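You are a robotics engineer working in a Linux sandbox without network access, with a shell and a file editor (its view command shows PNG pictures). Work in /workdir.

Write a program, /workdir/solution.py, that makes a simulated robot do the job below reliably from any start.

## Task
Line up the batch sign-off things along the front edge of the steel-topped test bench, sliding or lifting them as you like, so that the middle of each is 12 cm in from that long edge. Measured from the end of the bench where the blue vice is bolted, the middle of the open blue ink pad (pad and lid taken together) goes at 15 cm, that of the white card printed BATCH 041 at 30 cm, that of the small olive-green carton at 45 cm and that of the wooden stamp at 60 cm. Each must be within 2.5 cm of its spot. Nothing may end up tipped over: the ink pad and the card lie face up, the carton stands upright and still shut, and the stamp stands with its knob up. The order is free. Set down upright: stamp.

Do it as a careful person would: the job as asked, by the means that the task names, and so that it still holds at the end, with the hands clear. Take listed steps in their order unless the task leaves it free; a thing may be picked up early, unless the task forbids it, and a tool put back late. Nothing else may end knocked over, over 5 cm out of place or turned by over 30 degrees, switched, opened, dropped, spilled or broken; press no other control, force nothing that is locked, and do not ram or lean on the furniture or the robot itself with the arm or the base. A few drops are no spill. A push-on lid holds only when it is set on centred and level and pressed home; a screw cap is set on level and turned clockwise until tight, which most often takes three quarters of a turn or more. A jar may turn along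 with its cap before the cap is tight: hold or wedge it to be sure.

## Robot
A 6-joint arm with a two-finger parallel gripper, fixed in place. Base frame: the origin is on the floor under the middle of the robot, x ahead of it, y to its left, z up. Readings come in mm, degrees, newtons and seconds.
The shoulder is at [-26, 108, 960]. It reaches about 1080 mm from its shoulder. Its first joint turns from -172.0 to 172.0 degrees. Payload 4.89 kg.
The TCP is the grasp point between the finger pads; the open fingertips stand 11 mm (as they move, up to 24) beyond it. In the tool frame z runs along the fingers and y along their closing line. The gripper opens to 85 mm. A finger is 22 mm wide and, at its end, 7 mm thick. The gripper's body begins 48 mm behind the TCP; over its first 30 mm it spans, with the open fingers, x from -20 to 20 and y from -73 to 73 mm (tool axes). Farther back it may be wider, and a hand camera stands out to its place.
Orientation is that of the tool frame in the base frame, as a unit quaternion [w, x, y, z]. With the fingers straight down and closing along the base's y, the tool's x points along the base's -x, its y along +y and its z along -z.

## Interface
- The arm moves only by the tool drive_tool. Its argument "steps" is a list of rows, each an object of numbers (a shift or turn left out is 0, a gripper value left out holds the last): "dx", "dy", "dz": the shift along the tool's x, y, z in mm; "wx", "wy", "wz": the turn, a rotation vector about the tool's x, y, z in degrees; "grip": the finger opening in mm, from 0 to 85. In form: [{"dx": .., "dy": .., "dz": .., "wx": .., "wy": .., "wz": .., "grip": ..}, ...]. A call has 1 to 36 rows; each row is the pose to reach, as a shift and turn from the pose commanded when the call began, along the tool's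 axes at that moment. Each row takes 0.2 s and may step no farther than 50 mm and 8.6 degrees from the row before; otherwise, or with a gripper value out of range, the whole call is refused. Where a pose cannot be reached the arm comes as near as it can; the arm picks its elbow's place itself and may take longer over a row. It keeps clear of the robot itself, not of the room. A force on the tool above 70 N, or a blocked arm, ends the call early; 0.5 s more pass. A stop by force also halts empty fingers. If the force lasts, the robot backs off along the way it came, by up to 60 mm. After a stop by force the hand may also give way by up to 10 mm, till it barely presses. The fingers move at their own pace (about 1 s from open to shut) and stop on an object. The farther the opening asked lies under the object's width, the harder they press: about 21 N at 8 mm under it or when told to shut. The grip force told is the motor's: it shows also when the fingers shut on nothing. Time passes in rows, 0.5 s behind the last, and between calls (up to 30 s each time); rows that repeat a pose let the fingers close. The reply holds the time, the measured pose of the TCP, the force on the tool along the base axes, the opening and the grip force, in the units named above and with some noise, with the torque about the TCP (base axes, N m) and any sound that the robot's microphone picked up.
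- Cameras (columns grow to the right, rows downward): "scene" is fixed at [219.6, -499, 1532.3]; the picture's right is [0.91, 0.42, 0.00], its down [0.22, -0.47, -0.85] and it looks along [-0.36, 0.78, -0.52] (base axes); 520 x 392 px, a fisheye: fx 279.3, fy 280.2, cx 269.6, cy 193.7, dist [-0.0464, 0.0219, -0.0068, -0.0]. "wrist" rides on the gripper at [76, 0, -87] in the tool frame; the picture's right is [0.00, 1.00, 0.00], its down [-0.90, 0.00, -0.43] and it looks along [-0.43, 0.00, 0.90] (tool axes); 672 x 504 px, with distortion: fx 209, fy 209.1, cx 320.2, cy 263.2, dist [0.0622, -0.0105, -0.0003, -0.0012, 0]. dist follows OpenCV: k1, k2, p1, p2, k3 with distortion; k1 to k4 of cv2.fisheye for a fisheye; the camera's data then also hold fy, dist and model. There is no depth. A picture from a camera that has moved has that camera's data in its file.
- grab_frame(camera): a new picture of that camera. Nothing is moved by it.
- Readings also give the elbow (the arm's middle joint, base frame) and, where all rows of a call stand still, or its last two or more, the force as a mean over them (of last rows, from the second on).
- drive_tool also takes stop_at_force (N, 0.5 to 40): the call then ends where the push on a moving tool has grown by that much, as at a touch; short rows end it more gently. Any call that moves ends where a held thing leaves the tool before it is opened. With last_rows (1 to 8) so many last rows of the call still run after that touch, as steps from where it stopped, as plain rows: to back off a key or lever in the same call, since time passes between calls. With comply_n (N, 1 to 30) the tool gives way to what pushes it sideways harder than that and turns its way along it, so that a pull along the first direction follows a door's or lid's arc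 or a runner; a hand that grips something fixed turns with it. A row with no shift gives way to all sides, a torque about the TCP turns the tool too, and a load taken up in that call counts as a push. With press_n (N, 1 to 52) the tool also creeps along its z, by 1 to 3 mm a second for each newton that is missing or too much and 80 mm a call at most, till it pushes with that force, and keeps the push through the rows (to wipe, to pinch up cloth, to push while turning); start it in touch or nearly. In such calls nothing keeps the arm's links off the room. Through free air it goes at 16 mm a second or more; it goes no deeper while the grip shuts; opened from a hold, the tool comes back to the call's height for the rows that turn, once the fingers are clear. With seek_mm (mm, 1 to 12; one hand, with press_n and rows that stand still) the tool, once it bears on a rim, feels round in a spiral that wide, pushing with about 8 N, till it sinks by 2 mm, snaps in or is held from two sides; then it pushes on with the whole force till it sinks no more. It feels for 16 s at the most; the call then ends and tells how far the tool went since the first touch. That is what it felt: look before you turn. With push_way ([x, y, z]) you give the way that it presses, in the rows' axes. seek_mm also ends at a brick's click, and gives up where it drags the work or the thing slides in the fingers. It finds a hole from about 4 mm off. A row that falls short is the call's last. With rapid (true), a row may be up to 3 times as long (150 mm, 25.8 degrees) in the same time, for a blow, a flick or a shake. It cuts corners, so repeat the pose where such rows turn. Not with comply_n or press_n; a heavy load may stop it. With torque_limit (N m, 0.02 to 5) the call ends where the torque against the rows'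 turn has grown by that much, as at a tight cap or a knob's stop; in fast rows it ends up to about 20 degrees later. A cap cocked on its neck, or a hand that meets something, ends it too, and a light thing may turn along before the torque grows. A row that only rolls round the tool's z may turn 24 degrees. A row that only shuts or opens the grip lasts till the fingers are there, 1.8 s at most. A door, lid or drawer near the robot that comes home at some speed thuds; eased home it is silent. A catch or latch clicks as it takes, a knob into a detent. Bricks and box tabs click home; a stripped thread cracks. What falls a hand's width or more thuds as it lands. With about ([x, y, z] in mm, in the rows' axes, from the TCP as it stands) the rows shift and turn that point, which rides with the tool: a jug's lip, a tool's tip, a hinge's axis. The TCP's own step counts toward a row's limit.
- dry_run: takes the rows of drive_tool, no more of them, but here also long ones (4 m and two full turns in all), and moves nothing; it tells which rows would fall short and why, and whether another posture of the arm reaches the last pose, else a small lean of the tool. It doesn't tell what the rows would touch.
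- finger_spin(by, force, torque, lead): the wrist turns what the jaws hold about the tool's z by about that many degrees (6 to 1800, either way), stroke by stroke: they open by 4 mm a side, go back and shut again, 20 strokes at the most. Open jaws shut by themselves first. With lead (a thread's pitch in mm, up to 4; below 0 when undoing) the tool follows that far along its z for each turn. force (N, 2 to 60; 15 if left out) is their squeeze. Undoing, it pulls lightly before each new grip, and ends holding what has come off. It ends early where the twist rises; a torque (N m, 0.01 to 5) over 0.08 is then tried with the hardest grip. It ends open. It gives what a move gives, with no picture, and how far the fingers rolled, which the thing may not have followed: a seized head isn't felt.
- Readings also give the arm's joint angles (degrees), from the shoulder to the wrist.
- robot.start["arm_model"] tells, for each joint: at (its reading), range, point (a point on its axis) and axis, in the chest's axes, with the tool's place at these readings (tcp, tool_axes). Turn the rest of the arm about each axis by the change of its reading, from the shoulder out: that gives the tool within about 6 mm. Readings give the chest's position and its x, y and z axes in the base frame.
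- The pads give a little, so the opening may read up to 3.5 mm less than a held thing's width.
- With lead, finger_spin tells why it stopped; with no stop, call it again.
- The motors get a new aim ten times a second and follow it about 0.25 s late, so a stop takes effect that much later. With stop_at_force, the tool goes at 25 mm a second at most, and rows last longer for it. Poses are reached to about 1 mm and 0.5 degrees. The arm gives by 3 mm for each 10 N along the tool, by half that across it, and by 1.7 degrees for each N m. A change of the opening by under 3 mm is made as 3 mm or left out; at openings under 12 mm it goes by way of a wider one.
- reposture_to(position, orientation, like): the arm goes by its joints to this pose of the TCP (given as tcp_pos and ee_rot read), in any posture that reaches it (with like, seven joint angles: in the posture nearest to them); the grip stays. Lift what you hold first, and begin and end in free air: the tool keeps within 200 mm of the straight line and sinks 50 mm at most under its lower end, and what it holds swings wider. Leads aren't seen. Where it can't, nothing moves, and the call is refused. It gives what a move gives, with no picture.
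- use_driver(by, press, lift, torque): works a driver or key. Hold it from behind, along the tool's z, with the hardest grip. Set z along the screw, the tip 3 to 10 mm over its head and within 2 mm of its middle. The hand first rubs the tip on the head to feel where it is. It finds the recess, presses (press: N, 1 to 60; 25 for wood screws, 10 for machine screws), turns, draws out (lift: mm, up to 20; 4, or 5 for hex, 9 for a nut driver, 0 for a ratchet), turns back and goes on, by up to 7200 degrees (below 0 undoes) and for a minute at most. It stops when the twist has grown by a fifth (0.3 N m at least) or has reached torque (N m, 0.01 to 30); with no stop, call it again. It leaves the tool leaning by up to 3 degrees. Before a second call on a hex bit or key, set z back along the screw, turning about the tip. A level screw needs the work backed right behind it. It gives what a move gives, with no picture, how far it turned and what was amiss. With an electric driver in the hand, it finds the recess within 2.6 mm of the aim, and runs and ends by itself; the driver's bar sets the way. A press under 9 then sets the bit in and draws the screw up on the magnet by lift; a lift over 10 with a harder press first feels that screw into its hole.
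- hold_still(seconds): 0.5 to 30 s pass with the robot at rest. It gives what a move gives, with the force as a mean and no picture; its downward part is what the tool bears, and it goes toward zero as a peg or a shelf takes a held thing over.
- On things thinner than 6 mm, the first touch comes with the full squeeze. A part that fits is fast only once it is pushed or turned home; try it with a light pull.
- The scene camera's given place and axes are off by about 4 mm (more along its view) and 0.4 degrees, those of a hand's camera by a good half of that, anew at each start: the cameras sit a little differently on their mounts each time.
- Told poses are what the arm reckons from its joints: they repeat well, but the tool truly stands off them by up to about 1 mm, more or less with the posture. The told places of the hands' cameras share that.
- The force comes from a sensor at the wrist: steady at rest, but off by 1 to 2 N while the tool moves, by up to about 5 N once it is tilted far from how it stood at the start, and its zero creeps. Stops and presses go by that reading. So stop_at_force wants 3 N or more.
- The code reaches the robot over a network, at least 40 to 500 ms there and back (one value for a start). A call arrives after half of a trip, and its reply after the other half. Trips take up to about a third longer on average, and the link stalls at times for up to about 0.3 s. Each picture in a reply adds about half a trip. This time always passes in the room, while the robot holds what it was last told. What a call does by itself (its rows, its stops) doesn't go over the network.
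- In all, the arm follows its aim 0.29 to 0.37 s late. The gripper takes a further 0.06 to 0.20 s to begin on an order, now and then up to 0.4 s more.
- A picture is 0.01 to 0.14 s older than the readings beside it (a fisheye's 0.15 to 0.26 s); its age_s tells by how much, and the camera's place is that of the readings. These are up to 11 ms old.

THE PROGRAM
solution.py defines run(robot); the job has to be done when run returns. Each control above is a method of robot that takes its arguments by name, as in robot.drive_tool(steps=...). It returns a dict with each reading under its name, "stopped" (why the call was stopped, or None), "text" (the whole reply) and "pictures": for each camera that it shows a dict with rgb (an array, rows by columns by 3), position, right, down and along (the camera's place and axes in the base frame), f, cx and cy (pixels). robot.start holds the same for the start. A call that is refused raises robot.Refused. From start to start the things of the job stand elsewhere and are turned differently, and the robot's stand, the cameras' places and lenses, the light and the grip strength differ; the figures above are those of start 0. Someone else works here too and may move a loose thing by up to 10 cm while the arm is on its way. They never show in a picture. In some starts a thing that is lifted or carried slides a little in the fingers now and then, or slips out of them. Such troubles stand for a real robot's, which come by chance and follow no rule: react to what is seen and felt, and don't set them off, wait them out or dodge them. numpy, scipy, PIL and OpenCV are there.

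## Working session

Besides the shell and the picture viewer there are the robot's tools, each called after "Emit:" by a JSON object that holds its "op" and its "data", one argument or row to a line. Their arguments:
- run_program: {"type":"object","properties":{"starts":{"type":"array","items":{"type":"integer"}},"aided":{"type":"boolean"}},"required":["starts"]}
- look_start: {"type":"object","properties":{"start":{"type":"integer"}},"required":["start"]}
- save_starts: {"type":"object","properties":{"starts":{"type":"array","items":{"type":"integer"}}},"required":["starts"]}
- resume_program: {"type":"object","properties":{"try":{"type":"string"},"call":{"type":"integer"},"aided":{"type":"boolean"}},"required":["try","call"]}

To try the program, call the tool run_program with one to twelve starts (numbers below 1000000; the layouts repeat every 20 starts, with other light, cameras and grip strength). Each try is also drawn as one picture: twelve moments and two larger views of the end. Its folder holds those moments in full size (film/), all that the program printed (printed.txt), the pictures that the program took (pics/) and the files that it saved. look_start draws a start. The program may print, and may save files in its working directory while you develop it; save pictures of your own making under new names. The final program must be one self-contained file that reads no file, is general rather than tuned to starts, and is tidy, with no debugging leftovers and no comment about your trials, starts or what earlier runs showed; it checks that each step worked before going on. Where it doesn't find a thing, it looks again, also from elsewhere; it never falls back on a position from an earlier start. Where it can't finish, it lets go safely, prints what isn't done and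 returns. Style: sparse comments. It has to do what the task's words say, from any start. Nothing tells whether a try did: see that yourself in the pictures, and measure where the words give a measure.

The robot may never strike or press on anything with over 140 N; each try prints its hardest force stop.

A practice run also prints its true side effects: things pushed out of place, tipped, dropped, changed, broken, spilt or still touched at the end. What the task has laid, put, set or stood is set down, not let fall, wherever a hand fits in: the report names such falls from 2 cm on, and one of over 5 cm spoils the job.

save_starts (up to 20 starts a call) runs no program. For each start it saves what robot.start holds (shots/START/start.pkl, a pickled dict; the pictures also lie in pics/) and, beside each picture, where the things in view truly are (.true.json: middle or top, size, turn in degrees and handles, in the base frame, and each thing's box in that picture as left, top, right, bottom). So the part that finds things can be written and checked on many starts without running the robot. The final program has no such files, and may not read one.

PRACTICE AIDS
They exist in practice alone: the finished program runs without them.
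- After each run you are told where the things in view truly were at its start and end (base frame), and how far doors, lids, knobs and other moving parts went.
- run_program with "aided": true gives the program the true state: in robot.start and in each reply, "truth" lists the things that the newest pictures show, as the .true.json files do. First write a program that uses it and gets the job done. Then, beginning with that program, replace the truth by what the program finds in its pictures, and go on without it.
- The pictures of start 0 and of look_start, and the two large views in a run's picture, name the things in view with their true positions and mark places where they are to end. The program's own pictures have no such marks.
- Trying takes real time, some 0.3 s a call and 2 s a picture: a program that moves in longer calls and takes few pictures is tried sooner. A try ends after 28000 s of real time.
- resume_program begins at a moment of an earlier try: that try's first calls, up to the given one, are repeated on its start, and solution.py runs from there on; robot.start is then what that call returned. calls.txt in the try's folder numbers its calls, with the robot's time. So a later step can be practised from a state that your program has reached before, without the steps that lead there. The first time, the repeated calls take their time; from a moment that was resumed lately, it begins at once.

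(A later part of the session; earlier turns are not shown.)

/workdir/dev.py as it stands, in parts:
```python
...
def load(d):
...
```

```bash
cd /workdir; cat built.py | sed -n 420,770p
```

```text
        """The farthest distance at this height, with the fingers leaning outward by so much."""
        out, up = self.tool * unit(90 - lean)
        rise = self.frame.origin[2] + z + up - self.pivot[2]
        return np.hypot(np.sqrt((self.links - 9) ** 2 - rise ** 2) + self.wrist + out, self.offset)

    def swing(self, hand):
        """How far the wrist is turned from the middle of its range."""
        return hand[..., 2] - self.polar(hand)[1] + 10

    def winding(self, hand):
        """The whole turns that bring the hand's heading into the wrist's range."""
        return wrap(self.swing(hand)) - self.swing(hand)

    def orientation(self):
        w, x, y, z = self.state['ee_rot']
        return Rotation.from_quat([x, y, z, w])

    def pose(self):
        at = self.frame.from_base(self.state['tcp_pos'])
        turn = self.orientation() * FINGERS_DOWN.inv()
        _, _, z, w = turn.as_quat()
        yaw = 2 * np.degrees(np.arctan2(z, w))
        tilt = (Rotation.from_euler('z', -yaw, degrees=True) * turn).as_rotvec(degrees=True)
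        heading = yaw - self.frame.heading
        return np.r_[at, heading + self.winding(np.r_[at[:2], heading]), tilt[:2]]

    def row(self, pose):
        back = self.orientation().inv()
        turn = (Rotation.from_euler('z', pose[3] + self.frame.heading, degrees=True)
                * Rotation.from_rotvec([*pose[4:], 0], degrees=True) * FINGERS_DOWN)
        shift = back.apply(self.frame.to_base(pose[:3]) - self.state['tcp_pos'])
        return dict(zip(('dx', 'dy', 'dz', 'wx', 'wy', 'wz'),
                        map(float, np.r_[shift, (back * turn).as_rotvec(degrees=True)])))

    def drive(self, rows, **options):
        self.state = self.robot.drive_tool(steps=rows, **options)
        return not self.state['stopped']

    def follow(self, poses, step=36, turn=7, **options):
        """Go through the poses by at most this step and turn a row; False if stopped or short."""
        path = np.array([self.pose()] + [np.r_[p, np.zeros(6 - len(p))] for p in poses])
        legs = np.diff(path, axis=0)
        times = np.r_[0, np.cumsum(np.maximum(np.linalg.norm(legs[:, :3], axis=1) / step,
                                              np.linalg.norm(legs[:, 3:], axis=1) / turn) + 1e-6)]
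        count = int(np.ceil(times[-1])) + 2
        pace = np.minimum(np.minimum(np.arange(1, count + 1), np.arange(count, 0, -1)) / 3, 1)
        stations = np.cumsum(pace) / pace.sum() * times[-1]
        path = np.stack([np.interp(stations, times, column) for column in path.T], -1)
        path = np.r_[path, path[-1:]]
        for part in np.array_split(path, int(np.ceil(len(path) / min(36, 165 // turn)))):
            if not self.drive([self.row(p) for p in part], **options):
                return False
        miss = self.pose() - path[-1]
        return np.linalg.norm(miss[:3]) < 6 and np.linalg.norm(miss[3:]) < 4

    def at_height(self, z):
        pose = self.pose()
        pose[2] = z
        return pose

    def within_reach(self, pose, lean=0):
        """The pose, drawn in toward the arm as far as needed."""
        pose = np.array(pose, float)
        distance, heading = self.polar(pose)
        pose[:2] -= max(0, distance - self.reach(pose[2], lean)) * unit(heading)
        return pose

    def grip(self, opening):
        if abs(self.state['grip_width'] - opening) > 2:
            self.drive([{'grip': float(opening)}])

    def holding(self, width):
        return abs(self.state['grip_width'] - width + 1) < 5 and self.state['gripper_force'] > 3

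    def picture(self):
        return self.robot.grab_frame(camera='wrist')['pictures']['wrist']


STRIP = 296           # depth of the bench's working strip; its equipment stands behind
LIFT = 12             # things are carried low, so that a slip does no harm
MOST_SWING = 155
VICE = Block('vice with its crank', (45, 130), 130, pose=np.array([110, 385, 0]))
MAP_US, MAP_VS = np.arange(-300, 1500, 2), np.arange(-300, 700, 2)


def distance_map(things):
    """Signed distance to the nearest of these things' footprints."""
    result = np.full((len(MAP_US), len(MAP_VS)), 200, np.float32)
    for thing in things:
        result = np.minimum(result, thing.distance(MAP_US[:, None], MAP_VS))
    return result.astype(np.float32)


def least(values, points, places, headings):
    """The map's least value under the points of a body; places and headings broadcast."""
    stride = np.array([len(MAP_VS), 1])
    cell = np.rint((places - (MAP_US[0], MAP_VS[0])) / 2).astype(int) @ stride
    turned = posed(points, np.stack(np.broadcast_arrays(0, 0, headings), -1))
    result = np.inf
    for shift in np.moveaxis(np.rint(turned / 2).astype(int) @ stride, -1, 0):
        result = np.minimum(result, values.take(cell + shift, mode='clip'))
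    return result


def hand_parts(hold, opening, lift):
    """Outlines of the hand's parts in the held thing's frame, each with the height of its underside."""
    z, y = hold.height + lift, opening / 2
    parts = [(np.r_[outline(11, 4, 0, y + 4, 6), outline(11, 4, 0, -y - 4, 6)], z - fingertip(opening) - 3),
             (outline(20, y + 33, step=8), z + 6),
             (np.r_[outline(40, 45, step=12), outline(30, 25, -70, step=12)], z + 62)]
    return [(posed(points, (0, hold.side, hold.turn)), bottom) for points, bottom in parts]


@dataclass
class Move:
    thing: Thing
    hold: Hold
    path: np.ndarray

    def swept(self):
        """Distance map of the room that this move needs."""
        points = np.concatenate([outline(*self.thing.half)[:, :2]]
                                + [p for p, _ in hand_parts(self.hold, self.hold.opening, 0)[:2]])
        free = np.ones((len(MAP_US), len(MAP_VS)), np.uint8)
        for a, b in zip(self.path, self.path[1:]):
            for pose in between(a, b):
                cells = (posed(points, pose) - (MAP_US[0], MAP_VS[0]))[:, ::-1] / 2
                cv2.fillConvexPoly(free, cv2.convexHull(np.int32(cells)), 0)
        return 2 * cv2.distanceTransform(free, cv2.DIST_L2, 3)


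def length(delta):
    return np.linalg.norm(delta * (1, 1, 0.9), axis=-1)


def between(a, b):
    return np.linspace(a, b, int(length(b - a) / 4) + 2)


class Planner:
    """Finds low paths for one thing among the others."""

    def __init__(self, arm, thing, others, margin):
        self.arm, self.thing, self.margin = arm, thing, margin
        self.others = [VICE] + [t for t in others if t is not thing and t.pose is not None]
        self.body = outline(*thing.half, step=6)[:, :2]
        self.lift = LIFT if thing.width else 0
        self.belly = 0 if margin else self.lift / 2    # only as a last resort does it pass over the card
        self.maps = {}

    def gap(self, parts, places, headings):
        result = np.inf
        for points, bottom in parts:
            taller = tuple(t for t in self.others if t.height > bottom)
            if taller not in self.maps:
                self.maps[taller] = distance_map(taller)
            result = np.minimum(result, least(self.maps[taller], points, places, headings))
        return result

    def open_hand(self, hold, places, headings):
        return self.gap(hand_parts(hold, hold.opening, 0), places, headings)

    def room(self, hold, places, headings):
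        """Room to the other things and to the back of the strip while the thing is moved."""
        parts = [(self.body, self.belly)] + hand_parts(hold, self.thing.width or hold.closed, self.lift / 2)
        low = np.concatenate([points for points, _ in parts[:3]])
        depth = posed(low, np.stack(np.broadcast_arrays(0, 0, headings), -1))[..., 1].max(-1)
        return self.gap(parts, places, headings), STRIP - places[..., 1] - depth

    def toll(self, hold, places, headings):
        """Cost per mm of passing these poses; infinite where they are barred."""
        start = self.thing.pose
        gap, back = self.room(hold, places, headings)
        start_gap, start_back = self.room(hold, start[:2], start[2])
        away = np.linalg.norm(places - start[:2], axis=-1)
        ease = np.maximum(away - 15, 0) / 4 - 2.5
        hand = hold.hand(np.stack(np.broadcast_arrays(places[..., 0], places[..., 1], headings), -1))
        rim = places.min(-1)
        free = ((gap >= np.minimum(self.margin, start_gap + ease)) & (back >= np.minimum(0, start_back + ease))
                & (rim >= np.minimum(45, start[:2].min() + ease))
                & (np.abs(self.arm.swing(hand) + self.arm.winding(hold.hand(start))) < MOST_SWING)
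                & (self.arm.polar(hand)[0] <= max(self.arm.reach(hold.height + LIFT),
                                                  self.arm.polar(hold.hand(start))[0] + 2)))
        cost = 1 + 30 * ramp(gap, 30, 0) ** 2 + 30 * ramp(back, 25, -10) ** 2 + 6 * ramp(rim, 100, 20) ** 2
        return np.where(free, cost, np.inf)

    def holds(self):
        """The holds that the open hand has room for, best first."""
        start, ranked = self.thing.pose, []
        for order, hold in enumerate(self.thing.holds):
            swing = abs(wrap(self.arm.swing(hold.hand(start))))
            gap = self.open_hand(hold, start[:2], start[2])
            back = self.room(hold, start[:2], start[2])[1]
            if gap >= self.margin and swing < MOST_SWING:
                merit = min(gap, 20) + min(back, 5) - order // 2 * 3 - swing / 40 - 8 * self.thing.missed.count(hold)
                ranked.append((merit, order, hold))
        return [hold for _, _, hold in sorted(ranked, reverse=True)]

    def plan(self, keep_out=None):
        """A move to the thing's spot, or, given a map of room to keep out of, to any place clear of it."""
        start = self.thing.pose
        if not self.thing.width and self.gap([(self.body, 0)], start[:2], start[2]) < -6:
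            return None
        for hold in self.holds()[:3]:
            path = self.search(hold, keep_out)
            if path is not None:
                return Move(self.thing, hold, path)
        return None

    def search(self, hold, keep_out):
        start = self.thing.pose
        ticks = [np.arange(-int(start[0] // 10), int(max(950 - start[0], 60) // 10)),
                 np.arange(-int(start[1] // 10), int(max(STRIP - start[1], 20) // 10)), np.arange(-12, 13)]
        nodes = np.stack(np.meshgrid(*ticks, indexing='ij'), -1) * (10, 10, 15) + start
        places, headings = nodes[:, :, :1, :2], nodes[:1, :1, :, 2]
        toll = self.toll(hold, places, headings)
        nodes = nodes.reshape(-1, 3)
        cost, before = dijkstra(lattice(toll), directed=False, return_predecessors=True,
                                indices=length(nodes - start).argmin())

        def fits(places, headings):
            return np.minimum(self.gap([(self.body, 0)], places, headings), self.open_hand(hold, places, headings))

        if keep_out is None:
            nearest = start[2] - wrap(start[2] - self.thing.square, 90)
            ends = [np.r_[self.thing.spot, nearest + turn] for turn in range(-180, 181, 90)]
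            ends = [end for end in ends if abs(end[2] - start[2]) <= 180 and fits(end[:2], end[2]) >= self.margin]
            near = [length(nodes - end).argmin() for end in ends]
            total = [cost[n] + 20 * abs(wrap(end[2] - self.thing.square, 180)) for n, end in zip(near, ends)]
        else:
            spare = np.minimum(fits(places, headings), least(keep_out, self.body, places, headings)).ravel()
            corners = posed(np.array(list(product(*[(-h, h) for h in self.thing.half]))), nodes)
            safe = (spare >= self.margin + 6) & (corners.min((1, 2)) > 10)
            near = np.flatnonzero(safe & (length(nodes - start) > 15))
            ends, total = nodes[near], cost[near] + 150 * ramp(spare[near], 35, 10)
        if not np.isfinite(total).any():
            return None
        choice = np.argmin(total)
        chain = [near[choice]]
        while before[chain[-1]] >= 0:
            chain.append(before[chain[-1]])
        path = self.straighten(hold, np.r_[nodes[chain[::-1]], [ends[choice]]])
        return path + (0, 0, self.arm.winding(hold.hand(start)))

    def straighten(self, hold, path):
        def price(a, b):
            poses = between(a, b)
            return self.toll(hold, poses[:, :2], poses[:, 2]).mean() * (length(b - a) + 1e-6)

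        spent = np.r_[0, np.cumsum([min(price(a, b), 1e3) for a, b in zip(path, path[1:])])]
        kept = [0]
        while kept[-1] < len(path) - 1:
            i = kept[-1]
            j = i + 1
            while j + 1 < len(path) and price(path[i], path[j + 1]) <= 1.03 * (spent[j + 1] - spent[i]) + 3:
                j += 1
            kept.append(j)
        return path[kept]


def lattice(toll):
    """The graph of neighbouring grid poses."""
    index = np.arange(toll.size).reshape(toll.shape)
    edges = []
    for move in product((-1, 0, 1), repeat=3):
        if move > (0, 0, 0):
            a, b = (tuple(slice(max(0, s * m), n + min(0, s * m)) for m, n in zip(move, toll.shape))
                    for s in (-1, 1))
            weight = (toll[a] + toll[b]) / 2 * length(np.multiply(move, (10, 10, 15)))
            open_ = np.isfinite(weight)
            edges.append((weight[open_], index[a][open_], index[b][open_]))
    weight, rows, cols = map(np.concatenate, zip(*edges))
    return sparse.csr_matrix((weight, (rows, cols)), shape=(toll.size, toll.size))


def make_way(arm, thing, things, margin):
    """A move that takes another thing out of this one's way."""
    others = [t for t in things if t is not thing and t.pose is not None]
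    for count in range(1, len(others) + 1):
        for group in combinations(others, count):
            wanted = Planner(arm, thing, [t for t in others if t not in group], margin).plan()
            if wanted is None:
                continue
            keep_out = wanted.swept()
            for other in group:
                body = patch(*other.half, step=6)
                if other.seen and least(keep_out, body, other.pose[:2], other.pose[2]) < margin + 4:
                    move = Planner(arm, other, things, margin).plan(keep_out)
                    if move:
                        return move
    return None


HOVER = 130           # the hand clears everything on the strip at this height
CAMERA_BEHIND = 76
PRESS = 14            # newtons on the card while it is slid
CLOSE, NEAR, ANYWHERE = 20, 130, 2000    # how far from its last place a thing is sought
MOST_MOVES = 40
KNOB_ASLANT = Hold(90, 28, 56, 22, side=31)


class Job:
    def __init__(self, robot):
        self.robot = robot
        self.arm = Arm(robot)
        self.things = job_things()
        self.bench = None
        self.sideways = self.rise = 0.0
        self.tint = None

    def present(self):
        """The things, each in the posture in which it was last seen."""
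        gone = [t.twin for t in self.things if t.twin and t.pose is not None]
        return [t for t in self.things if t not in gone and not (t.fallen and t.pose is None)]

    # Looking

    def view(self, opening=WIDE):
        self.arm.grip(opening)
        view = View(self.arm.picture(), opening)
        view.position += (0, 0, self.rise) - self.sideways * view.axes[0]
        return view

    def travel(self, pose, lean=0):
        """Go to a pose by way of a safe height."""
        arm = self.arm
        self.withdraw()
        if not arm.follow([arm.within_reach(pose, lean)]) and arm.state['stopped']:
            raise Trouble('the arm was stopped on its way')

    def view_from(self, u, v, z):
        """A picture with the camera over this place and the fingers at this height."""
        self.travel([u, v + CAMERA_BEHIND, z, 90])
        return self.view()

    def front_rim(self, view, span=4):
        """A point of the front edge abreast of the camera, and the edge's heading, in the arm's frame."""
        frame = self.arm.frame
        rim = find_rim(view, frame, np.arange(90 - span, 90.5 + span), lambda p: np.abs(p[:, 1]) < 150)
        if rim is None or rim[2] < 300:
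            return None
        normal, u = unit(rim[0]), frame.from_base(view.position)[0]
        return np.array([u, (rim[1] - u * normal[0]) / normal[1], 0]), rim[0] - 90

    def set_frame(self, origin, turn=0.0):
        frame = self.arm.frame
        self.arm.frame = Frame(frame.to_base(origin), wrap(frame.heading + turn))

    def find_front(self, view, level):
        """From a first glimpse of the edge, set the frame on it and return two views of it."""
        arm = self.arm
```

```bash
cd /workdir; cat built.py | sed -n 770,1200p
```

```text
        arm = self.arm
        arm.frame = Frame(np.array([*arm.pivot[:2], level - 280]), 0)
        rim = find_rim(view, arm.frame, range(-120, 121), lambda p: np.hypot(*p.T) > 250)
        if rim is None or not 200 < rim[1] < 800:
            return None
        self.set_frame([*rim[1] * unit(rim[0]), 0], rim[0] - 90)
        outer = self.view_from(0, -80, 280)
        rim = self.front_rim(outer, 8)
        if rim is None:
            return None
        self.set_frame(*rim)
        inner = self.view_from(0, 110, 280)
        rims = [self.front_rim(v) for v in (outer, inner)]
        if None in rims:
            return None
        eyes = [arm.frame.from_base(v.position) for v in (outer, inner)]
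        slopes = [(eye[1] - rim[0][1]) / eye[2] for eye, rim in zip(eyes, rims)]
        z = (rims[1][0][1] - rims[0][0][1]) / (slopes[0] - slopes[1])
        if abs(z) > 130:
            return None
        self.set_frame([0, rims[0][0][1] + slopes[0] * z, z])
        return [outer, inner]

    def find_end(self, view):
        """Move along the edge to the end with the vice, set the frame there and return its view."""
        def end(view):
            rim = find_rim(view, self.arm.frame, range(-2, 3), lambda p: (p[:, 1] > 15) & (p[:, 1] < 240))
            if rim is None or rim[2] < 120 or abs(rim[0]) > 3:
                return None
            return (rim[1] - 100 * unit(rim[0])[1]) / unit(rim[0])[0]

        for attempt in range(5):
            u = end(view)
            here = self.arm.frame.from_base(view.position)[0]
            if u is None or attempt % 2:
                u = here - 200
            view = self.view_from(u + 70, 100 + 15 * attempt, 260)
            u, rim = end(view), self.front_rim(view)
            if u is not None and rim is not None:
                self.set_frame([u, rim[0][1], 0])
                if shows_vice(view, self.arm.frame):
                    return view
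        return None

    def find_bench(self):
        arm = self.arm
        home = arm.pose()
        level = max(home[2], 1090)
        view = View(self.robot.start['pictures']['wrist'])
        for heading in (None, 45, 0, 80, -45):
            if heading is not None:
                arm.frame = Frame(np.array([*arm.pivot[:2], level - 280]), 0)
                self.travel([*520 * unit(heading), 280, heading])
                view = self.view()
            views = self.find_front(view, level)
            corner = views and self.find_end(views[-1])
            if corner:
                break
        else:
            raise Trouble('the bench with the vice was not found')
        views += [corner, self.view_from(560, 90, 230)]
        self.sideways = sideways_error(views, np.array(arm.state['tcp_pos']))
        for view in views:
            view.position -= self.sideways * view.axes[0]
        self.set_frame([self.sideways, 0, 0])
        near, far = self.front_rim(corner), self.front_rim(views[-1])
        if near and far:
            slope = (far[0][1] - near[0][1]) / (far[0][0] - near[0][0])
            self.set_frame([0, near[0][1] - slope * near[0][0], 0], np.degrees(np.arctan(slope)))
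        self.bench = arm.frame
        colours = [c for c in (steel_colour(v, self.bench) for v in views) if c is not None]
        self.tint = np.median([c / c[1] for c in colours], 0)
        for view in views[1:]:
            self.spot_things(view, self.things, ANYWHERE)

    def feel_height(self):
        """Touch the bare top, since the pictures give its height only roughly."""
        arm = self.arm
        free = distance_map([t for t in self.things if t.pose is not None])
        places = np.array(list(product(range(120, 700, 20), range(50, 220, 20))), float)
        for _ in range(3):
            room = least(free, patch(45, 60, step=15), places, 0.0)
            place = places[np.argmax(np.minimum(room, 120) - places[:, 1] / 20)]
            self.travel([*place, HOVER, 90])
            arm.grip(30)
            arm.follow([[*place, fingertip(30) - 15, 90]], step=6, stop_at_force=4)
            touched, z = arm.state['stopped'], arm.pose()[2] - fingertip(30)
            self.withdraw()
            if touched and abs(z) < 13:
                self.rise += z
                self.set_frame([0, 0, z])
                self.bench = arm.frame
                return
            places = places[np.linalg.norm(places - place, axis=1) > 90]
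        raise Trouble('the top of the bench was not felt')

    def spot_things(self, view, things, radius=NEAR):
        """Update the things that this picture shows well; for the others, note where they seem to be."""
        colour = steel_colour(view, self.bench)
        steel = self.tint * (160 if colour is None else colour[1])
        eye = self.bench.from_base(view.position)
        span = 1.5 * eye[2]
        hints, scores = {}, {}
        for thing in things:
            window = np.array([max(eye[0] - span, 0), eye[0] + span, max(eye[1] - span, -10), STRIP + 90])
            if thing.pose is not None:
                near = np.repeat(thing.pose[:2], 2) + (-radius, radius, -radius, radius)
                window = np.where((1, 0, 1, 0), np.maximum(window, near), np.minimum(window, near))
            if window[1] - window[0] < 10 or window[3] - window[2] < 10:
                continue
            taller = [t for t in self.things if t.seen and t.height > thing.height]
            score, pose = match(thing, view, self.bench, steel, window, taller, radius == CLOSE)
            scores[thing] = score
            if score < max(0.75 * thing.sure, scores.get(thing.twin, 0)):
                continue
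            slant = np.hypot(*(pose[:2] - eye[:2])) / (eye[2] - thing.looks[0][1])
            if score >= thing.sure and slant <= thing.slant:
                thing.sighted(pose)
            else:
                hints[thing] = pose
        return hints

    def look_for(self, thing):
        """Look from several places near where the thing was, then along the whole strip."""
        def look(u, v, z, radius):
            view = self.view_from(u, v, z)
            hints = self.spot_things(view, [t for t in self.things if not t.found()], radius)
            return hints.get(thing, hints.get(thing.twin))

        stations = []
        if thing.pose is not None:
            u, v = thing.pose[:2]
            stations = [(u + du, v + dv, z, NEAR) for du, dv, z in
                        ((0, -20, 200), (110, -10, 170), (-110, -10, 170), (0, 50, 200), (0, -80, 200))]
        stations += [(u, v, 220, ANYWHERE) for u, v in
                     ((800, 70), (550, 190), (330, 190), (120, 120), (400, 50), (650, 50), (800, 200), (950, 90))]
        for station in stations:
            hint = look(*station)
            if not thing.found() and hint is not None:
                look(hint[0], hint[1] - 20, 160, ANYWHERE)
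            if thing.found():
                return

    def survey(self):
        """See every thing afresh: someone may have moved it."""
        self.withdraw()
        for thing in self.things:
            thing.seen = False
        here = self.arm.pose()[0]
        for thing in sorted(self.present(), key=lambda t: 0 if t.pose is None else abs(t.pose[0] - here)):
            if not thing.found():
                self.look_for(thing)

    # Handling

    def withdraw(self):
        """Rise straight up, clear of everything."""
        arm = self.arm
        for _ in range(3):
            if arm.pose()[2] > HOVER - 5:
                return
            arm.follow([arm.at_height(HOVER)], step=20)
        if arm.pose()[2] < HOVER - 15:
            raise Trouble('the hand could not rise')

    def lean_for(self, hand):
        """The outward lean that brings a far place within reach, and its roll and pitch."""
        distance, heading = self.arm.polar(hand)
        lean = next((a for a in range(0, 35, 5) if self.arm.reach(HOVER, a) >= distance), 35)
        return lean, lean * unit(heading - hand[2] - 90)

    def approach(self, move):
        """Come to just over the thing, looking on the way; False if things no longer stand as planned."""
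        arm, thing = self.arm, move.thing
        before = {t: t.pose for t in self.things if t.pose is not None}
        hand = move.hold.hand(move.path[0])
        lean, tilt = self.lean_for(hand)
        hover = [*hand[:2], HOVER, hand[2], *tilt]

        def change():
            return np.r_[thing.pose[:2] - move.path[0, :2], wrap(thing.pose[2] - move.path[0, 2], thing.period)]

        def as_planned():
            return (all(t.pose is not None and np.hypot(*(t.pose - pose)[:2]) < 12 for t, pose in before.items())
                    and thing.seen and length(change()) < 12)

        self.travel(hover, lean)
        for things, radius in ((list(before), NEAR), ([thing], CLOSE)):
            if radius == CLOSE:
                arm.follow([arm.at_height(max(thing.height + 24, 65))], step=6, stop_at_force=4)
            thing.seen = False
            self.spot_things(self.view(), things, radius)
            if not thing.seen:
                self.look_for(thing)
                if as_planned():
                    self.travel(hover, lean)
            if not as_planned():
                return False
        move.path[0] += change()
        return True

    def still_there(self, thing, hold):
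        """A last look at a flat thing, with the fingers down. If glare keeps spoiling it, earlier looks count."""
        before, thing.seen = thing.pose, False
        self.spot_things(self.view(hold.opening), [thing], CLOSE)
        return np.hypot(*(thing.pose - before)[:2]) < 15 and (thing.seen or len(thing.missed) > 1)

    def take(self, thing, hold, hand, tilt):
        """Lower the open hand round the thing and close it."""
        arm = self.arm
        arm.grip(hold.opening)
        if not arm.follow([[*hand[:2], arm.pose()[2], hand[2], *tilt]]):
            return False
        arm.follow([[*hand[:2], hold.height, hand[2], *tilt]], step=6, stop_at_force=4)
        if arm.pose()[2] > hold.height + 3:
            return False
        if thing.height < 20:
            if not self.still_there(thing, hold):
                return False
            # The tips swing down as they close; rise with them, so that they stay off the lid's floor.
            gaps = np.linspace(hold.opening, thing.width + 1, 4)[1:]
            z = arm.pose()[2]
            for gap in gaps:
                row = arm.row(arm.at_height(z + fingertip(gap) - fingertip(hold.opening)))
                arm.drive([row | {'grip': float(gap)}])
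        arm.grip(hold.closed)
        return arm.holding(thing.width)

    def set_down(self, floor):
        """Lower what is held until the bench bears it."""
        arm = self.arm
        arm.follow([arm.at_height(floor - 8)], step=3, stop_at_force=4)

    def carry(self, move):
        """Lift the thing a little and set it down at the path's end; False if it was not taken."""
        arm, thing, hold = self.arm, move.thing, move.hold
        hands = hold.hand(move.path)
        tilt = self.lean_for(hands[0])[1]
        taken = self.take(thing, hold, hands[0], tilt)
        if taken:
            floor = arm.pose()[2]
            way = [[*hand[:2], floor + LIFT, hand[2], *tilt] for hand in hands]
            if arm.follow(way[:1], step=5) and arm.holding(thing.width):
                arm.follow(way[1:], step=14, turn=4.5)
            if arm.holding(thing.width):
                self.set_down(floor)
            thing.pose = hold.held(arm.pose()[[0, 1, 3]])
        arm.grip(hold.opening)
        return taken

    def slide(self, move):
        """Press on the flat thing with both fingertips and draw it along; False if that was hindered."""
        arm, thing, hold = self.arm, move.thing, move.hold
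        hands = hold.hand(move.path)
        arm.grip(hold.opening)
        if not arm.follow([[*hands[0, :2], arm.pose()[2], hands[0, 2]]]):
            return False
        arm.follow([[*hands[0, :2], hold.height - 6, hands[0, 2]]], step=6, stop_at_force=4)
        if not arm.state['stopped'] or arm.pose()[2] > hold.height + 4 or not self.still_there(thing, hold):
            return False
        # The fingers spread a little as they press, which keeps the card taut.
        arm.drive([{'grip': hold.opening + 3}] * 8, press_n=PRESS)
        z = arm.pose()[2]
        slid = arm.follow([[*hand[:2], z, hand[2]] for hand in hands[1:]], step=4, turn=2,
                          press_n=PRESS, stop_at_force=15)
        thing.pose = hold.held(arm.pose()[[0, 1, 3]])
        arm.drive([arm.row(arm.at_height(z + up)) | {'grip': hold.opening + 9} for up in range(2, 16, 2)])
        return slid

    def stand_up(self, move):
        """Take the fallen stamp's knob with the hand leaning one way, and set it down leaning the other."""
        arm, thing, hold = self.arm, move.thing, move.hold
        u, v, heading = hold.hand(move.path[0])
        taken = self.take(thing, hold, (u, v, heading), (0, 45))
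        if taken:
            knob = np.array([thing.half[1] + hold.side, hold.height])    # the grip, from the foot's lower edge
            arm.follow([[u, v, LIFT + knob @ unit(90 - a), heading, 0, 45 - a] for a in range(0, 91, 15)],
                       step=6, turn=5)
            if arm.holding(thing.width):
                self.set_down(knob @ unit(45 + arm.pose()[5]))
        arm.grip(hold.opening)
        arm.follow([arm.at_height(HOVER - 15), [u, v, HOVER, heading]], step=20)
        return taken

    # The job

    def choose(self, todo, waiting):
        """The next move, and the thing for which the way is being cleared, if any."""
        for margin in (9, 4, 0):
            for thing in sorted(todo, key=lambda t: (t.tries // 4, t is not waiting)):
                move = (Planner(self.arm, thing, self.things, margin).plan()
                        or make_way(self.arm, thing, self.things, margin))
                if move:
                    return move, (None if move.thing is thing else thing)
        return self.righting(), None

    def righting(self):
        """The move that stands the stamp up, if it lies ready for that with room for the leaning hand."""
        stamp = next((t for t in self.things if t.fallen and t.seen and not t.misplaced()), None)
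        if stamp is None or any(t.distance(*stamp.pose[:2]) < 1.6 * t.height
                                for t in self.things if t.seen and t is not stamp):
            return None
        return Move(stamp, KNOB_ASLANT, stamp.pose[None] + (0, 0, self.arm.winding(KNOB_ASLANT.hand(stamp.pose))))

    def line_up(self):
        self.find_bench()
        for thing in self.present():
            if not thing.found():
                self.look_for(thing)
        self.feel_height()
        self.survey()
        waiting = None
        for _ in range(MOST_MOVES):
            move, waiting = self.choose([t for t in self.things if t.seen and t.misplaced()], waiting)
            if move is None:
                break
            if self.approach(move):
                move.thing.tries += 1
                act = self.stand_up if move.hold is KNOB_ASLANT else self.carry if move.thing.width else self.slide
                if not act(move):
                    move.thing.missed.append(move.hold)
                self.survey()
        self.withdraw()

    def let_go(self):
        """Set down whatever is still held and take the hand clear."""
        arm = self.arm
        if self.bench is not None:
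            if arm.state['gripper_force'] > 3 and arm.state['grip_width'] > 10:
                self.set_down(arm.pose()[2] - LIFT)
                arm.grip(min(arm.state['grip_width'] + 20, WIDE))
            arm.follow([arm.at_height(max(arm.pose()[2], HOVER))], step=20)

    def report(self):
        for thing in self.present():
            if not thing.seen:
                print(f'Not done: the {thing.name} was not seen standing right on the bench.')
            elif thing.fallen:
                print(f'Not done: the {thing.name} lies on its side.')
            elif thing.off_spot() > GOOD_ENOUGH:
                print(f'Not done: the {thing.name} is {thing.off_spot():.0f} mm from its spot.')
            else:
                print(f'The {thing.name} is in place, {thing.off_spot():.0f} mm from its spot.')


def run(robot):
    job = Job(robot)
    try:
        job.line_up()
    except (Trouble, robot.Refused) as trouble:
        print(f'Stopped: {trouble}.')
        job.let_go()
    job.report()
```

```bash
cd /workdir; cat cart_tail.py; cat debug_tail.py; cat t_rel.py; cat summ.py
```

```text
def line_up(self):
    self.find_bench()
    self.feel_height()
    self.survey()
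    carton = self.things[2]
    rng = np.random.default_rng(3)
    for k in range(16):
        for _ in range(20):
            carton.spot = ((200, 510)[k % 2] + rng.uniform(-20, 20), rng.uniform(70, 230))
            carton.square = rng.choice([0, 30, 90, 120])
            move = Planner(self.arm, carton, self.things, 9).plan()
            if move: break
        if move and self.approach(move):
            self.carry(move)
        self.withdraw()
        carton.seen = False
        self.look_for(carton)
        if not carton.seen: break
Job.line_up = line_up


# ---- development only ----
import time as _time, pickle as _pickle
_run = run
def run(robot):
    out = open('dbg.txt', 'w')
    out2 = open('states.txt', 'w')
    T = {}
    names = {'ink pad': ('ink pad', 180), 'batch card': ('batch card', 90), 'carton': ('small carton', 90), 'stamp': ('rubber stamp', 0)}
    S = {'t': 0, 'n': 0, 'job': None}
    pics = []
    def log(*a): print('%3d %6.1f' % (S['n'], S['t']), *a, file=out, flush=True)
    def true_frame():
        if 'front of the test bench' in T:
            return Frame(np.r_[np.array(T['front of the test bench']['top'][:2]) + [191 - 884, 615 - 106], 820.], -45)
    def tpose(n):
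        f = true_frame()
        if f is None or names[n][0] not in T: return None
        t = T[names[n][0]]
        return np.r_[f.from_base(t['centre'])[:2], wrap(t['yaw'] + names[n][1] + 45), t['tilt'], t['foot_top_z'][0] - 820]
    class Proxy:
        start = robot.start; Refused = robot.Refused
        def __getattr__(self, k):
            def call(**kw):
                r = getattr(robot, k)(**kw)
                S['n'] += 1; S['t'] = r.get('t', S['t'])
                old = {n: tpose(n) for n in names}
                T.update({t['name']: t for t in r.get('truth', [])})
                if k != 'grab_frame' and true_frame():
                    print(S['n'], S['t'], len(kw.get('steps', [])), true_frame().from_base(r['tcp_pos']).round(1), r['wrist_force'], r['grip_width'], r['gripper_force'], (r.get('stopped') or '')[:40], [l[:150] for l in r['text'].split('\n') if 'short' in l], file=out2, flush=True)
                if r.get('stopped'): log('    stop:', r['stopped'][:45], r['tcp_pos'], r['wrist_force'], r['grip_width'])
                if 'text' in r and any(w in r['text'] for w in ('sound', 'thud', 'click')): log('    SOUND', [l for l in r['text'].split('\n') if any(w in l for w in ('sound', 'thud', 'click'))])
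                for n in names:
                    p = tpose(n)
                    if p is not None and old[n] is not None and np.abs(p - old[n]).max() > 2.5: log('  TRUE', n, old[n].round(), '->', p.round())
                if k == 'grab_frame':
                    j = S['job']
                    pics.append((S['n'], {n: tpose(n) for n in names}, [t['name'] for t in r.get('truth', [])], {a: b for a, b in r['pictures']['wrist'].items() if a != 'rgb'} | {'opening': j.arm.state['grip_width']}, cv2.imencode('.png', r['pictures']['wrist']['rgb'])[1], j.arm.frame.origin, j.arm.frame.heading, j.sideways, j.rise, j.tint))
                return r
            return call
    T.update({t['name']: t for t in robot.start.get('truth', [])})
    def hook(cls, name, after=None, before=None):
        f = getattr(cls, name)
        def g(self, *a, **k):
            if before: before(self, *a)
            t0 = _time.process_time()
            r = f(self, *a, **k)
            if after: after(self, r, _time.process_time() - t0, *a)
            return r
        setattr(cls, name, g)
    def bench(j, r, dt):
        f = true_frame()
        if f: log('bench err', f.from_base(j.arm.frame.origin).round(1), round(j.arm.frame.heading + 45, 2), 'side %.1f rise %.1f' % (j.sideways, j.rise))
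    def err(j, t):
        p = tpose(t.name)
        if t.pose is None: return t.name + ' none'
        s = '%s%s %s' % (t.name, '' if t.seen else ' UNSEEN', t.pose.round().astype(int))
        if p is not None:
            e = true_frame().from_base(j.bench.to_base([*t.pose[:2], 0]))[:2] - p[:2]
            s += ' e(%.0f,%.0f,%.0f)' % (*e, wrap(t.pose[2] - p[2], t.period))
        return s
    hook(Job, '__init__', lambda j, *a: S.update(job=j))
    hook(Job, 'find_bench', bench); hook(Job, 'feel_height', bench)
    hook(Job, 'survey', lambda j, r, dt: log('survey', ' | '.join(err(j, t) for t in j.things)))
    hook(Job, 'choose', lambda j, r, dt, *a: log('choose %.1fs' % dt, r[0] and (r[0].thing.name, r[0].hold.turn, r[0].hold.opening, r[0].path.round().astype(int).tolist()), r[1] and 'PARK for ' + r[1].name))
    hook(Job, 'approach', lambda j, r, dt, m: log('approach', bool(r), err(j, m.thing)))
    hook(Job, 'take', lambda j, r, dt, *a: log('take', r, j.arm.pose().round(1)[2], j.arm.state['grip_width'], j.arm.state['gripper_force'], j.arm.state['wrist_force']))
    hook(Job, 'set_down', lambda j, r, dt, fl: log('set_down dz %.1f' % (j.arm.pose()[2] - fl), j.arm.state['grip_width']))
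    try:
        _run(Proxy())
    finally:
        fin = {n: tpose(n) for n in names}
        log('FINAL', ' | '.join('%s %.0f tilt %.0f' % (t.name, np.hypot(*(fin[t.name][:2] - t.spot)), fin[t.name][3]) for t in S['job'].things if fin[t.name] is not None), 'pics', len(pics), 'cpu %.0f' % _time.process_time())
        _pickle.dump(pics, open('pics.pkl', 'wb'))
import sys,glob,re
for d in sorted(sum((glob.glob(g) for g in sys.argv[1].split(',')),[])):
    L=open(d+'/dbg.txt').read().split('\n'); o=[]; F=''
    for i,l in enumerate(L):
        if 'take True' in l: F=l.split()[6]
        if 'set_down dz' in l and 44<float(l.split()[-1])<55:
            n=int(l.split()[0]); mv=[x for x in L[i+1:i+4] if 'TRUE carton' in x and int(x.split()[0])<=n+2]
            o.append('%s/%s/%s%s'%(l.split()[4],l.split()[5],F,'!!' if mv else ''))
        if 'held thing' in l or 'take False' in l: o.append('LEFT')
    if o and (len(sys.argv)>2 or any('!!' in x for x in o)): print(d[5:],*o)
import sys, glob, re
for d in sorted(glob.glob(sys.argv[1]), key=lambda s:int(s.split('start')[-1])):
    L=open(d+'/dbg.txt').read().split('\n')
    ch=[re.search(r"\('(\w+)",l).group(1)[:4]+('*' if 'PARK' in l else '') for l in L if 'choose' in l and "('" in l]
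    print(d.split('_')[-1], [l.split('bench err')[1] for l in L if 'bench err' in l][-1:], ' '.join(ch), '|', L[-2].split('FINAL')[-1].replace(' tilt ','/'))
    for l in L:
        big=any(max(abs(float(a)),abs(float(b)))>6 for a,b in re.findall(r'e\((-?\d+),(-?\d+),',l))
        if big or 'UNSEEN' in l or 'False' in l or 'SOUND' in l or ('stop:' in l and 'force on the tool chan' not in l): print('    ',l[:230])
```

```bash
cd /workdir; grep -v "choose\|approach" runs/019_start26/dbg.txt | cut -c1-200 | head -80
```

```text
  8   15.0 bench err [ 3.3 -5.5  3.4] -0.08 side -1.9 rise 0.0
 11   30.2     stop: stopped in row 21: the force on the tool chan [344.6, 595.5, 843.1] [-0.2, 0.0, 1.3] 30.4
 12   32.8 bench err [ 3.3 -5.5 -1.6] -0.08 side -1.9 rise -5.0
 17   45.5 survey ink pad [660  73 115] e(-1,-3,-0) | batch card [372 138  20] e(-0,-3,-0) | carton [503  76  30] e(1,-3,-0) | stamp [866  23 131] e(-1,-4,1) | stamp none
 27   65.9 take True 65.0 49.2 12.9 [0.4, -0.1, 1.1]
 28   67.9   TRUE carton [505.  74.  30.   0.   0.] -> [505.  74.  30.   0.  11.]
 29   71.0   TRUE carton [505.  74.  30.   0.  11.] -> [513.  87.   0.   0.  12.]
 30   73.2     stop: stopped in row 8: the force on the tool chang [649.9, 350.2, 883.5] [-0.5, -0.6, 0.9] 49.2
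 30   73.2   TRUE carton [513.  87.   0.   0.  12.] -> [513.  87.   0.   0.   0.]
 30   73.2 set_down dz 0.1 49.2
 45  102.0 take True 65.5 49.2 14.3 [0.3, -0.1, 1.4]
 46  104.1   TRUE carton [513.  88.   0.   0.   0.] -> [513.  88.   0.   0.  11.]
 47  108.5   TRUE carton [513.  88.   0.   0.  11.] -> [509.  66. -60.   0.  12.]
 48  110.6     stop: stopped in row 7: the force on the tool chang [633.3, 338.6, 886.9] [0.1, -0.2, 1.4] 49.2
 48  110.6   TRUE carton [509.  66. -60.   0.  12.] -> [509.  66. -60.   0.   0.]
 48  110.6 set_down dz 3.0 49.2
 49  112.0   TRUE carton [509.  66. -60.   0.   0.] -> [517.  71. -61.   0.   0.]
 64  140.5 take True 65.3 49.2 14.2 [0.6, 0.2, 0.8]
 65  142.6   TRUE carton [517.  71. -61.   0.   0.] -> [517.  70. -61.   0.  11.]
 66  147.8   TRUE carton [517.  70. -61.   0.  11.] -> [527. 224.   0.   0.   9.]
 67  150.2     stop: stopped in row 8: the force on the tool chang [757.7, 435.9, 881.5] [0.4, 0.0, 1.1] 49.2
 67  150.2   TRUE carton [527. 224.   0.   0.   9.] -> [527. 224.   0.   0.   0.]
 67  150.2 set_down dz -2.2 49.2
 82  179.2 take True 65.3 49.2 14.5 [-0.1, -0.6, 0.8]
 83  181.2   TRUE carton [527. 226.   0.   0.   0.] -> [528. 225.   0.   0.  11.]
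 84  184.4   TRUE carton [528. 225.   0.   0.  11.] -> [507. 179.  30.   0.  12.]
 85  186.7     stop: stopped in row 7: the force on the tool chang [711.4, 419.1, 883.9] [0.1, 0.1, 1.2] 49.2
 85  186.7   TRUE carton [507. 179.  30.   0.  12.] -> [507. 180.  30.   0.   0.]
 85  186.7 set_down dz 0.2 49.2
100  214.6 take True 66.0 49.6 14.2 [-0.1, -0.5, 2.8]
101  216.7   TRUE carton [508. 180.  30.   0.   0.] -> [506. 180.  30.   1.  11.]
102  220.9   TRUE carton [506. 180.  30.   1.  11.] -> [533. 102.  90.   0.   9.]
103  222.9     stop: stopped in row 7: the force on the tool chang [674.5, 345.9, 886.9] [0.4, -0.3, 0.7] 49.2
103  222.9   TRUE carton [533. 102.  90.   0.   9.] -> [533. 102.  90.   0.   0.]
103  222.9 set_down dz 2.5 49.2
104  224.4   TRUE carton [533. 102.  90.   0.   0.] -> [523. 102.  90.   0.   0.]
118  247.2 take True 65.6 49.2 14.2 [0.1, -0.2, 1.0]
119  249.2   TRUE carton [523. 102.  90.   0.   0.] -> [523. 102.  90.   0.  11.]
120  252.1   TRUE carton [523. 102.  90.   0.  11.] -> [531.  84. 120.   1.  12.]
121  254.3     stop: stopped in row 7: the force on the tool chang [661.1, 334.0, 884.3] [0.7, 0.3, 0.9] 49.2
121  254.3   TRUE carton [531.  84. 120.   1.  12.] -> [532.  85. 120.   1.   0.]
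121  254.3 set_down dz 0.3 49.2
136  280.5 take True 65.5 49.6 13.7 [0.7, 0.0, 1.0]
137  282.5   TRUE carton [532.  85. 120.   0.   0.] -> [532.  85. 120.   0.  11.]
138  287.9   TRUE carton [532.  85. 120.   0.  11.] -> [517.  97.  30.   0.   9.]
139  289.9     stop: stopped in row 6: the force on the tool chang [659.5, 354.1, 886.9] [0.5, 0.0, 1.0] 49.2
139  289.9   TRUE carton [517.  97.  30.   0.   9.] -> [517.  97.  30.   0.   0.]
139  289.9 set_down dz 3.0 49.2
140  291.4   TRUE carton [517.  97.  30.   0.   0.] -> [513. 105.  30.   0.   0.]
154  319.2 take True 65.4 49.6 12.0 [0.3, -0.2, 0.9]
155  321.3   TRUE carton [512. 106.  30.   0.   0.] -> [511. 105.  30.   0.  11.]
156  325.5   TRUE carton [511. 105.  30.   0.  11.] -> [520. 196.  91.   0.  13.]
157  328.0     stop: stopped in row 9: the force on the tool chang [731.7, 420.7, 883.8] [0.3, -0.2, 0.9] 49.6
157  328.0   TRUE carton [520. 196.  91.   0.  13.] -> [520. 197.  91.   0.   0.]
157  328.0 set_down dz 0.0 49.6
162  335.1 FINAL ink pad 516 tilt 0 | batch card 77 tilt 0 | carton 5 tilt 0 | stamp 288 tilt 0 | stamp 223 tilt 0 pics 38 cpu 30
```

```bash
cd /workdir; sed -n 1,90p runs/019_start26/states.txt | cut -c1-170; cat runs/019_start26/printed.txt; ls runs/019_start26
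```

```text
1 4.2 17 [346.2   4.8 270.1] [0.2, -0.6, 0.5] 85.2 0.1  []
3 7.0 8 [346.9 181.9 270.3] [-0.1, -0.4, 0.2] 85.2 0.1  []
5 10.4 11 [ 74.7 171.7 263.6] [0.2, -0.7, 0.2] 85.2 0.0  []
7 15.0 17 [566.4 159.1 234.4] [0.0, -0.3, 0.1] 85.2 0.0  []
9 22.4 17 [123.   45.1 133. ] [0.6, -0.3, 0.2] 85.2 0.0  []
10 24.4 1 [123.2  45.  132.8] [0.2, -0.2, 0.1] 30.4 0.0  []
11 30.2 23 [123.1  44.6  23.1] [-0.2, 0.0, 1.3] 30.4 0.2 stopped in row 21: the force on the tool []
12 32.8 9 [123.1  44.1 134.2] [0.2, -0.4, -0.4] 30.4 0.1  []
13 38.3 23 [804.4 138.7 217. ] [-0.4, -0.1, 0.2] 30.4 0.1  []
14 40.1 1 [804.2 138.8 217. ] [-0.1, -0.1, 0.3] 85.2 0.2  []
16 45.5 16 [373.6 188.7 198.4] [0.4, -0.9, 0.5] 85.2 0.0  []
18 50.6 8 [506.6 125.4 198.6] [-0.2, 0.3, 0.2] 85.2 0.1  []
20 54.4 12 [505.9  70.4 128.2] [0.1, -0.4, 0.8] 85.2 0.0  []
22 57.2 7 [505.9  70.6 106.7] [0.2, -0.2, 0.9] 85.2 0.0  []
24 59.0 1 [505.9  70.6 106.9] [0.0, -0.6, 1.1] 70.0 0.1  []
25 60.6 4 [504.   72.7 106.7] [0.3, -0.7, 0.5] 70.0 0.0  []
26 63.8 11 [504.7  73.   63.2] [0.2, -0.1, 0.9] 70.0 0.1  []
27 65.9 1 [504.7  73.   63.4] [0.4, -0.1, 1.1] 49.2 12.9  []
28 67.9 6 [504.7  72.8  75.3] [-0.1, -0.1, -0.3] 49.2 12.9  []
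29 71.0 11 [512.5  86.8  75.3] [-0.2, 0.4, 0.2] 49.2 12.7  []
30 73.2 10 [512.4  87.   63.5] [-0.5, -0.6, 0.9] 49.2 12.5 stopped in row 8: the force on the tool  []
31 74.6 1 [512.5  87.   63.5] [-0.5, -0.5, 0.7] 70.4 0.1  []
32 76.9 7 [512.4  86.8 128.5] [-0.1, -0.4, 0.1] 70.4 0.1  []
33 80.9 16 [512.4 143.5 198.4] [-0.1, -0.2, 0.0] 70.4 0.1  []
34 82.3 1 [512.6 143.5 198.4] [-0.4, -0.3, -0.1] 85.2 0.0  []
36 86.5 4 [512.9 139.7 198.1] [0.1, -0.4, 0.1] 85.2 0.0  []
38 91.0 16 [511.9  84.2 129.4] [0.6, 0.0, 0.3] 85.2 0.0  []
40 94.0 7 [512.   84.6 105.7] [-0.3, -0.3, 0.4] 85.2 0.1  []
42 95.8 1 [512.   84.5 105.8] [0.0, 0.1, 0.4] 70.4 0.0  []
43 97.4 4 [512.   87.2 105.8] [0.2, -0.5, 0.4] 70.4 0.1  []
44 100.5 11 [512.2  87.9  63.6] [0.5, -0.1, 0.9] 70.4 0.0  []
45 102.0 1 [512.2  87.9  63.9] [0.3, -0.1, 1.4] 49.2 14.3  []
46 104.1 6 [512.4  87.8  75.5] [0.0, -0.4, -0.5] 49.2 14.0  []
47 108.5 18 [508.7  67.2  75.8] [0.0, -0.7, 0.0] 49.2 14.8  []
48 110.6 10 [508.9  67.1  66.9] [0.1, -0.2, 1.4] 49.2 14.1 stopped in row 7: the force on the tool  []
49 112.0 1 [508.9  67.1  66.9] [-0.2, -0.3, 0.9] 70.4 0.0  []
50 114.4 7 [508.8  67.4 128.6] [0.1, -0.5, -0.2] 70.4 0.1  []
51 117.8 13 [509.6  97.9 166.3] [0.1, -0.3, 0.0] 70.4 0.0  []
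52 121.0 12 [508.3 122.8 197.9] [-0.3, -0.4, 0.2] 70.4 0.0  []
53 122.5 1 [508.4 122.8 198. ] [-0.1, -0.3, -0.2] 85.2 0.0  []
55 126.8 4 [517.5 124.9 198.9] [0.2, 0.2, -0.1] 85.2 0.1  []
57 129.7 8 [516.8  68.2 127.9] [0.5, -0.4, 0.2] 85.2 0.1  []
59 132.6 7 [516.7  68.1 106.9] [0.1, 0.0, 0.5] 85.2 0.1  []
61 134.3 1 [516.7  68.1 107.1] [0.0, -0.1, 0.6] 70.4 0.0  []
62 135.9 4 [517.5  70.4 107. ] [-0.3, 0.0, 0.5] 70.4 0.0  []
63 139.1 11 [517.3  70.6  63.5] [0.0, 0.1, 0.3] 70.4 0.0  []
64 140.5 1 [517.3  70.6  63.7] [0.6, 0.2, 0.8] 49.2 14.2  []
65 142.6 6 [517.3  69.7  75.1] [-0.2, -0.4, -0.6] 49.2 13.9  []
66 147.8 22 [528.3 223.9  76. ] [-0.3, -0.1, 0.0] 49.2 14.3  []
67 150.2 10 [528.1 223.9  61.5] [0.4, 0.0, 1.1] 49.2 14.3 stopped in row 8: the force on the tool  []
68 151.7 1 [528.1 223.9  61.6] [0.5, -0.1, 0.6] 70.4 0.1  []
69 153.9 7 [528.1 223.7 128.4] [0.1, -0.1, -0.6] 70.4 0.2  []
70 157.9 16 [524.2 263.7 198.6] [0.2, 0.0, 0.3] 70.4 0.0  []
71 159.4 1 [524.2 263.7 198.6] [0.5, 0.3, 0.1] 85.2 0.2  []
73 163.9 4 [524.2 263.8 198.7] [0.2, -0.3, 0.1] 85.2 0.0  []
75 168.4 16 [527.3 222.1 128.1] [0.3, -0.2, 0.6] 85.2 0.0  []
77 171.2 7 [527.4 222.  106.1] [0.1, -0.2, 0.4] 85.2 0.1  []
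79 173.0 1 [527.4 222.  106.2] [0.1, 0.0, 0.4] 70.4 0.0  []
80 174.6 4 [527.2 223.9 106.5] [0.3, -0.7, 0.2] 70.4 0.0  []
81 177.8 11 [527.4 225.3  63.3] [0.2, -0.7, 0.4] 70.4 0.1  []
82 179.2 1 [527.4 225.2  63.7] [-0.1, -0.6, 0.8] 49.2 14.5  []
83 181.2 6 [527.7 223.9  75.2] [0.3, -0.2, 0.1] 49.2 14.4  []
84 184.4 12 [507.  178.9  76.2] [0.5, -0.1, 0.3] 49.2 14.1  []
85 186.7 10 [507.2 179.3  63.9] [0.1, 0.1, 1.2] 49.2 14.3 stopped in row 7: the force on the tool  []
86 188.1 1 [507.2 179.3  63.9] [-0.3, 0.0, 0.8] 70.4 0.1  []
87 190.4 7 [507.3 179.3 128.4] [0.0, -0.3, 0.1] 70.4 0.0  []
88 193.7 12 [507.9 235.4 197.7] [0.1, 0.3, 0.4] 70.4 0.0  []
89 195.3 1 [507.8 235.3 197.7] [-0.1, 0.2, 0.4] 85.2 0.0  []
91 200.0 4 [506.9 233.1 198.8] [0.2, 0.2, 0.3] 85.2 0.0  []
93 203.7 12 [507.3 176.6 128.6] [1.0, 0.2, 0.8] 85.2 0.0  []
95 206.7 7 [507.1 176.6 106.5] [0.4, -0.4, 0.6] 85.2 0.0  []
97 208.4 1 [507.1 176.6 106.5] [0.3, -0.4, 0.3] 70.4 0.0  []
98 210.1 4 [506.1 179.5 105.9] [0.2, -0.5, 0.1] 70.4 0.2  []
99 213.2 11 [507.1 179.   64.1] [0.1, -0.5, 0.5] 70.4 0.0  []
100 214.6 1 [506.9 179.   64.4] [-0.1, -0.5, 2.8] 49.6 14.2  []
101 216.7 6 [506.3 178.8  76.1] [0.1, -0.2, -0.1] 49.6 14.1  []
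102 220.9 17 [533.1 101.6  75.7] [0.4, -0.3, 0.0] 49.2 13.9  []
103 222.9 10 [532.9 101.4  66.9] [0.4, -0.3, 0.7] 49.2 14.4 stopped in row 7: the force on the tool  []
104 224.4 1 [532.9 101.4  67. ] [0.5, -0.6, 0.5] 70.4 0.0  []
105 226.6 7 [532.7 101.1 127.9] [0.5, -0.3, -0.2] 70.4 0.1  []
106 228.7 6 [532.8 157.9 198.3] [0.1, -0.4, 0.0] 70.4 0.1  []
107 230.1 1 [532.9 157.8 198.3] [0.1, -0.6, 0.0] 85.2 0.0  []
109 233.8 4 [523.1 155.1 198.7] [0.8, -0.5, -0.2] 85.2 0.0  []
111 236.3 6 [523.5  98.2 129.4] [0.8, -0.2, -0.1] 85.2 0.1  []
113 239.2 7 [523.3  98.3 106.1] [0.4, -0.5, 1.0] 85.2 0.1  []
115 241.0 1 [523.5  98.2 105.7] [0.5, -0.1, 1.0] 70.4 0.1  []
116 242.7 4 [523.3 101.3 105.4] [-0.3, 0.0, 0.1] 70.4 0.1  []
117 245.8 10 [523.6 100.8  63.8] [0.3, -0.4, 0.6] 70.4 0.1  []
118 247.2 1 [523.6 100.8  64. ] [0.1, -0.2, 1.0] 49.2 14.2  []
119 249.2 6 [523.3 100.4  75.1] [0.1, -0.4, -0.4] 49.2 13.9  []
Not done: the ink pad is 514 mm from its spot.
Not done: the batch card is 72 mm from its spot.
The carton is in place, 1 mm from its spot.
Not done: the stamp is 283 mm from its spot.
calls.txt
dbg.txt
film
film.png
pics
pics.pkl
printed.txt
solution.py
states.txt
```

```bash
cd /workdir; python3 t_rel.py 'runs/018_*' all; grep -n "carton" -A0 shots/0/*.true.json | head -3; python3 - <<'E'
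import json,glob
for f in glob.glob('shots/0/**/*.true.json',recursive=True)[:1]:
    for t in json.load(open(f)):
        if 'carton' in str(t): print(t)
E
```

```text
018_start21 0.4/49.3/30.9 2.8/48.8/27.7!! -0.1/48.8/27.9 3.1/48.8/25.2!! 0.0/48.8/24.8 2.4/48.8/25.2!! 1.8/48.8/28.7!! 0.3/48.8/24.7 2.2/48.8/28.1!! 0.3/48.8/27.8 0.4/48.8/27.6 0.4/48.8/24.4 -0.1/48.8/28.2!!
018_start26 0.3/48.0/32.0 2.8/48.0/26.7!! 2.8/48.0/26.8!!
018_start37 0.1/47.6/23.2 0.3/48.0/23.1 0.5/47.6/23.3 0.5/47.6/23.6 0.0/48.0/23.5 0.0/48.0/23.8 0.0/47.6/23.8 0.2/47.6/23.2 0.2/48.0/23.1
018_start9 -0.1/48.8/23.7 2.9/48.8/23.8!! 1.9/48.8/24.0!! -0.1/48.8/24.6 2.5/48.8/23.9!! 0.1/48.8/24.2 2.8/48.8/24.3!! 3.0/48.8/23.9!! 2.7/48.8/24.2!! 2.6/48.8/23.8!! 2.9/48.8/23.7!! 2.7/48.8/24.0!! 2.7/48.8/24.1!! 3.6/48.8/23.5!! 0.2/48.8/24.3 -0.2/49.2/24.1grep: shots/0/*.true.json: No such file or directory
```

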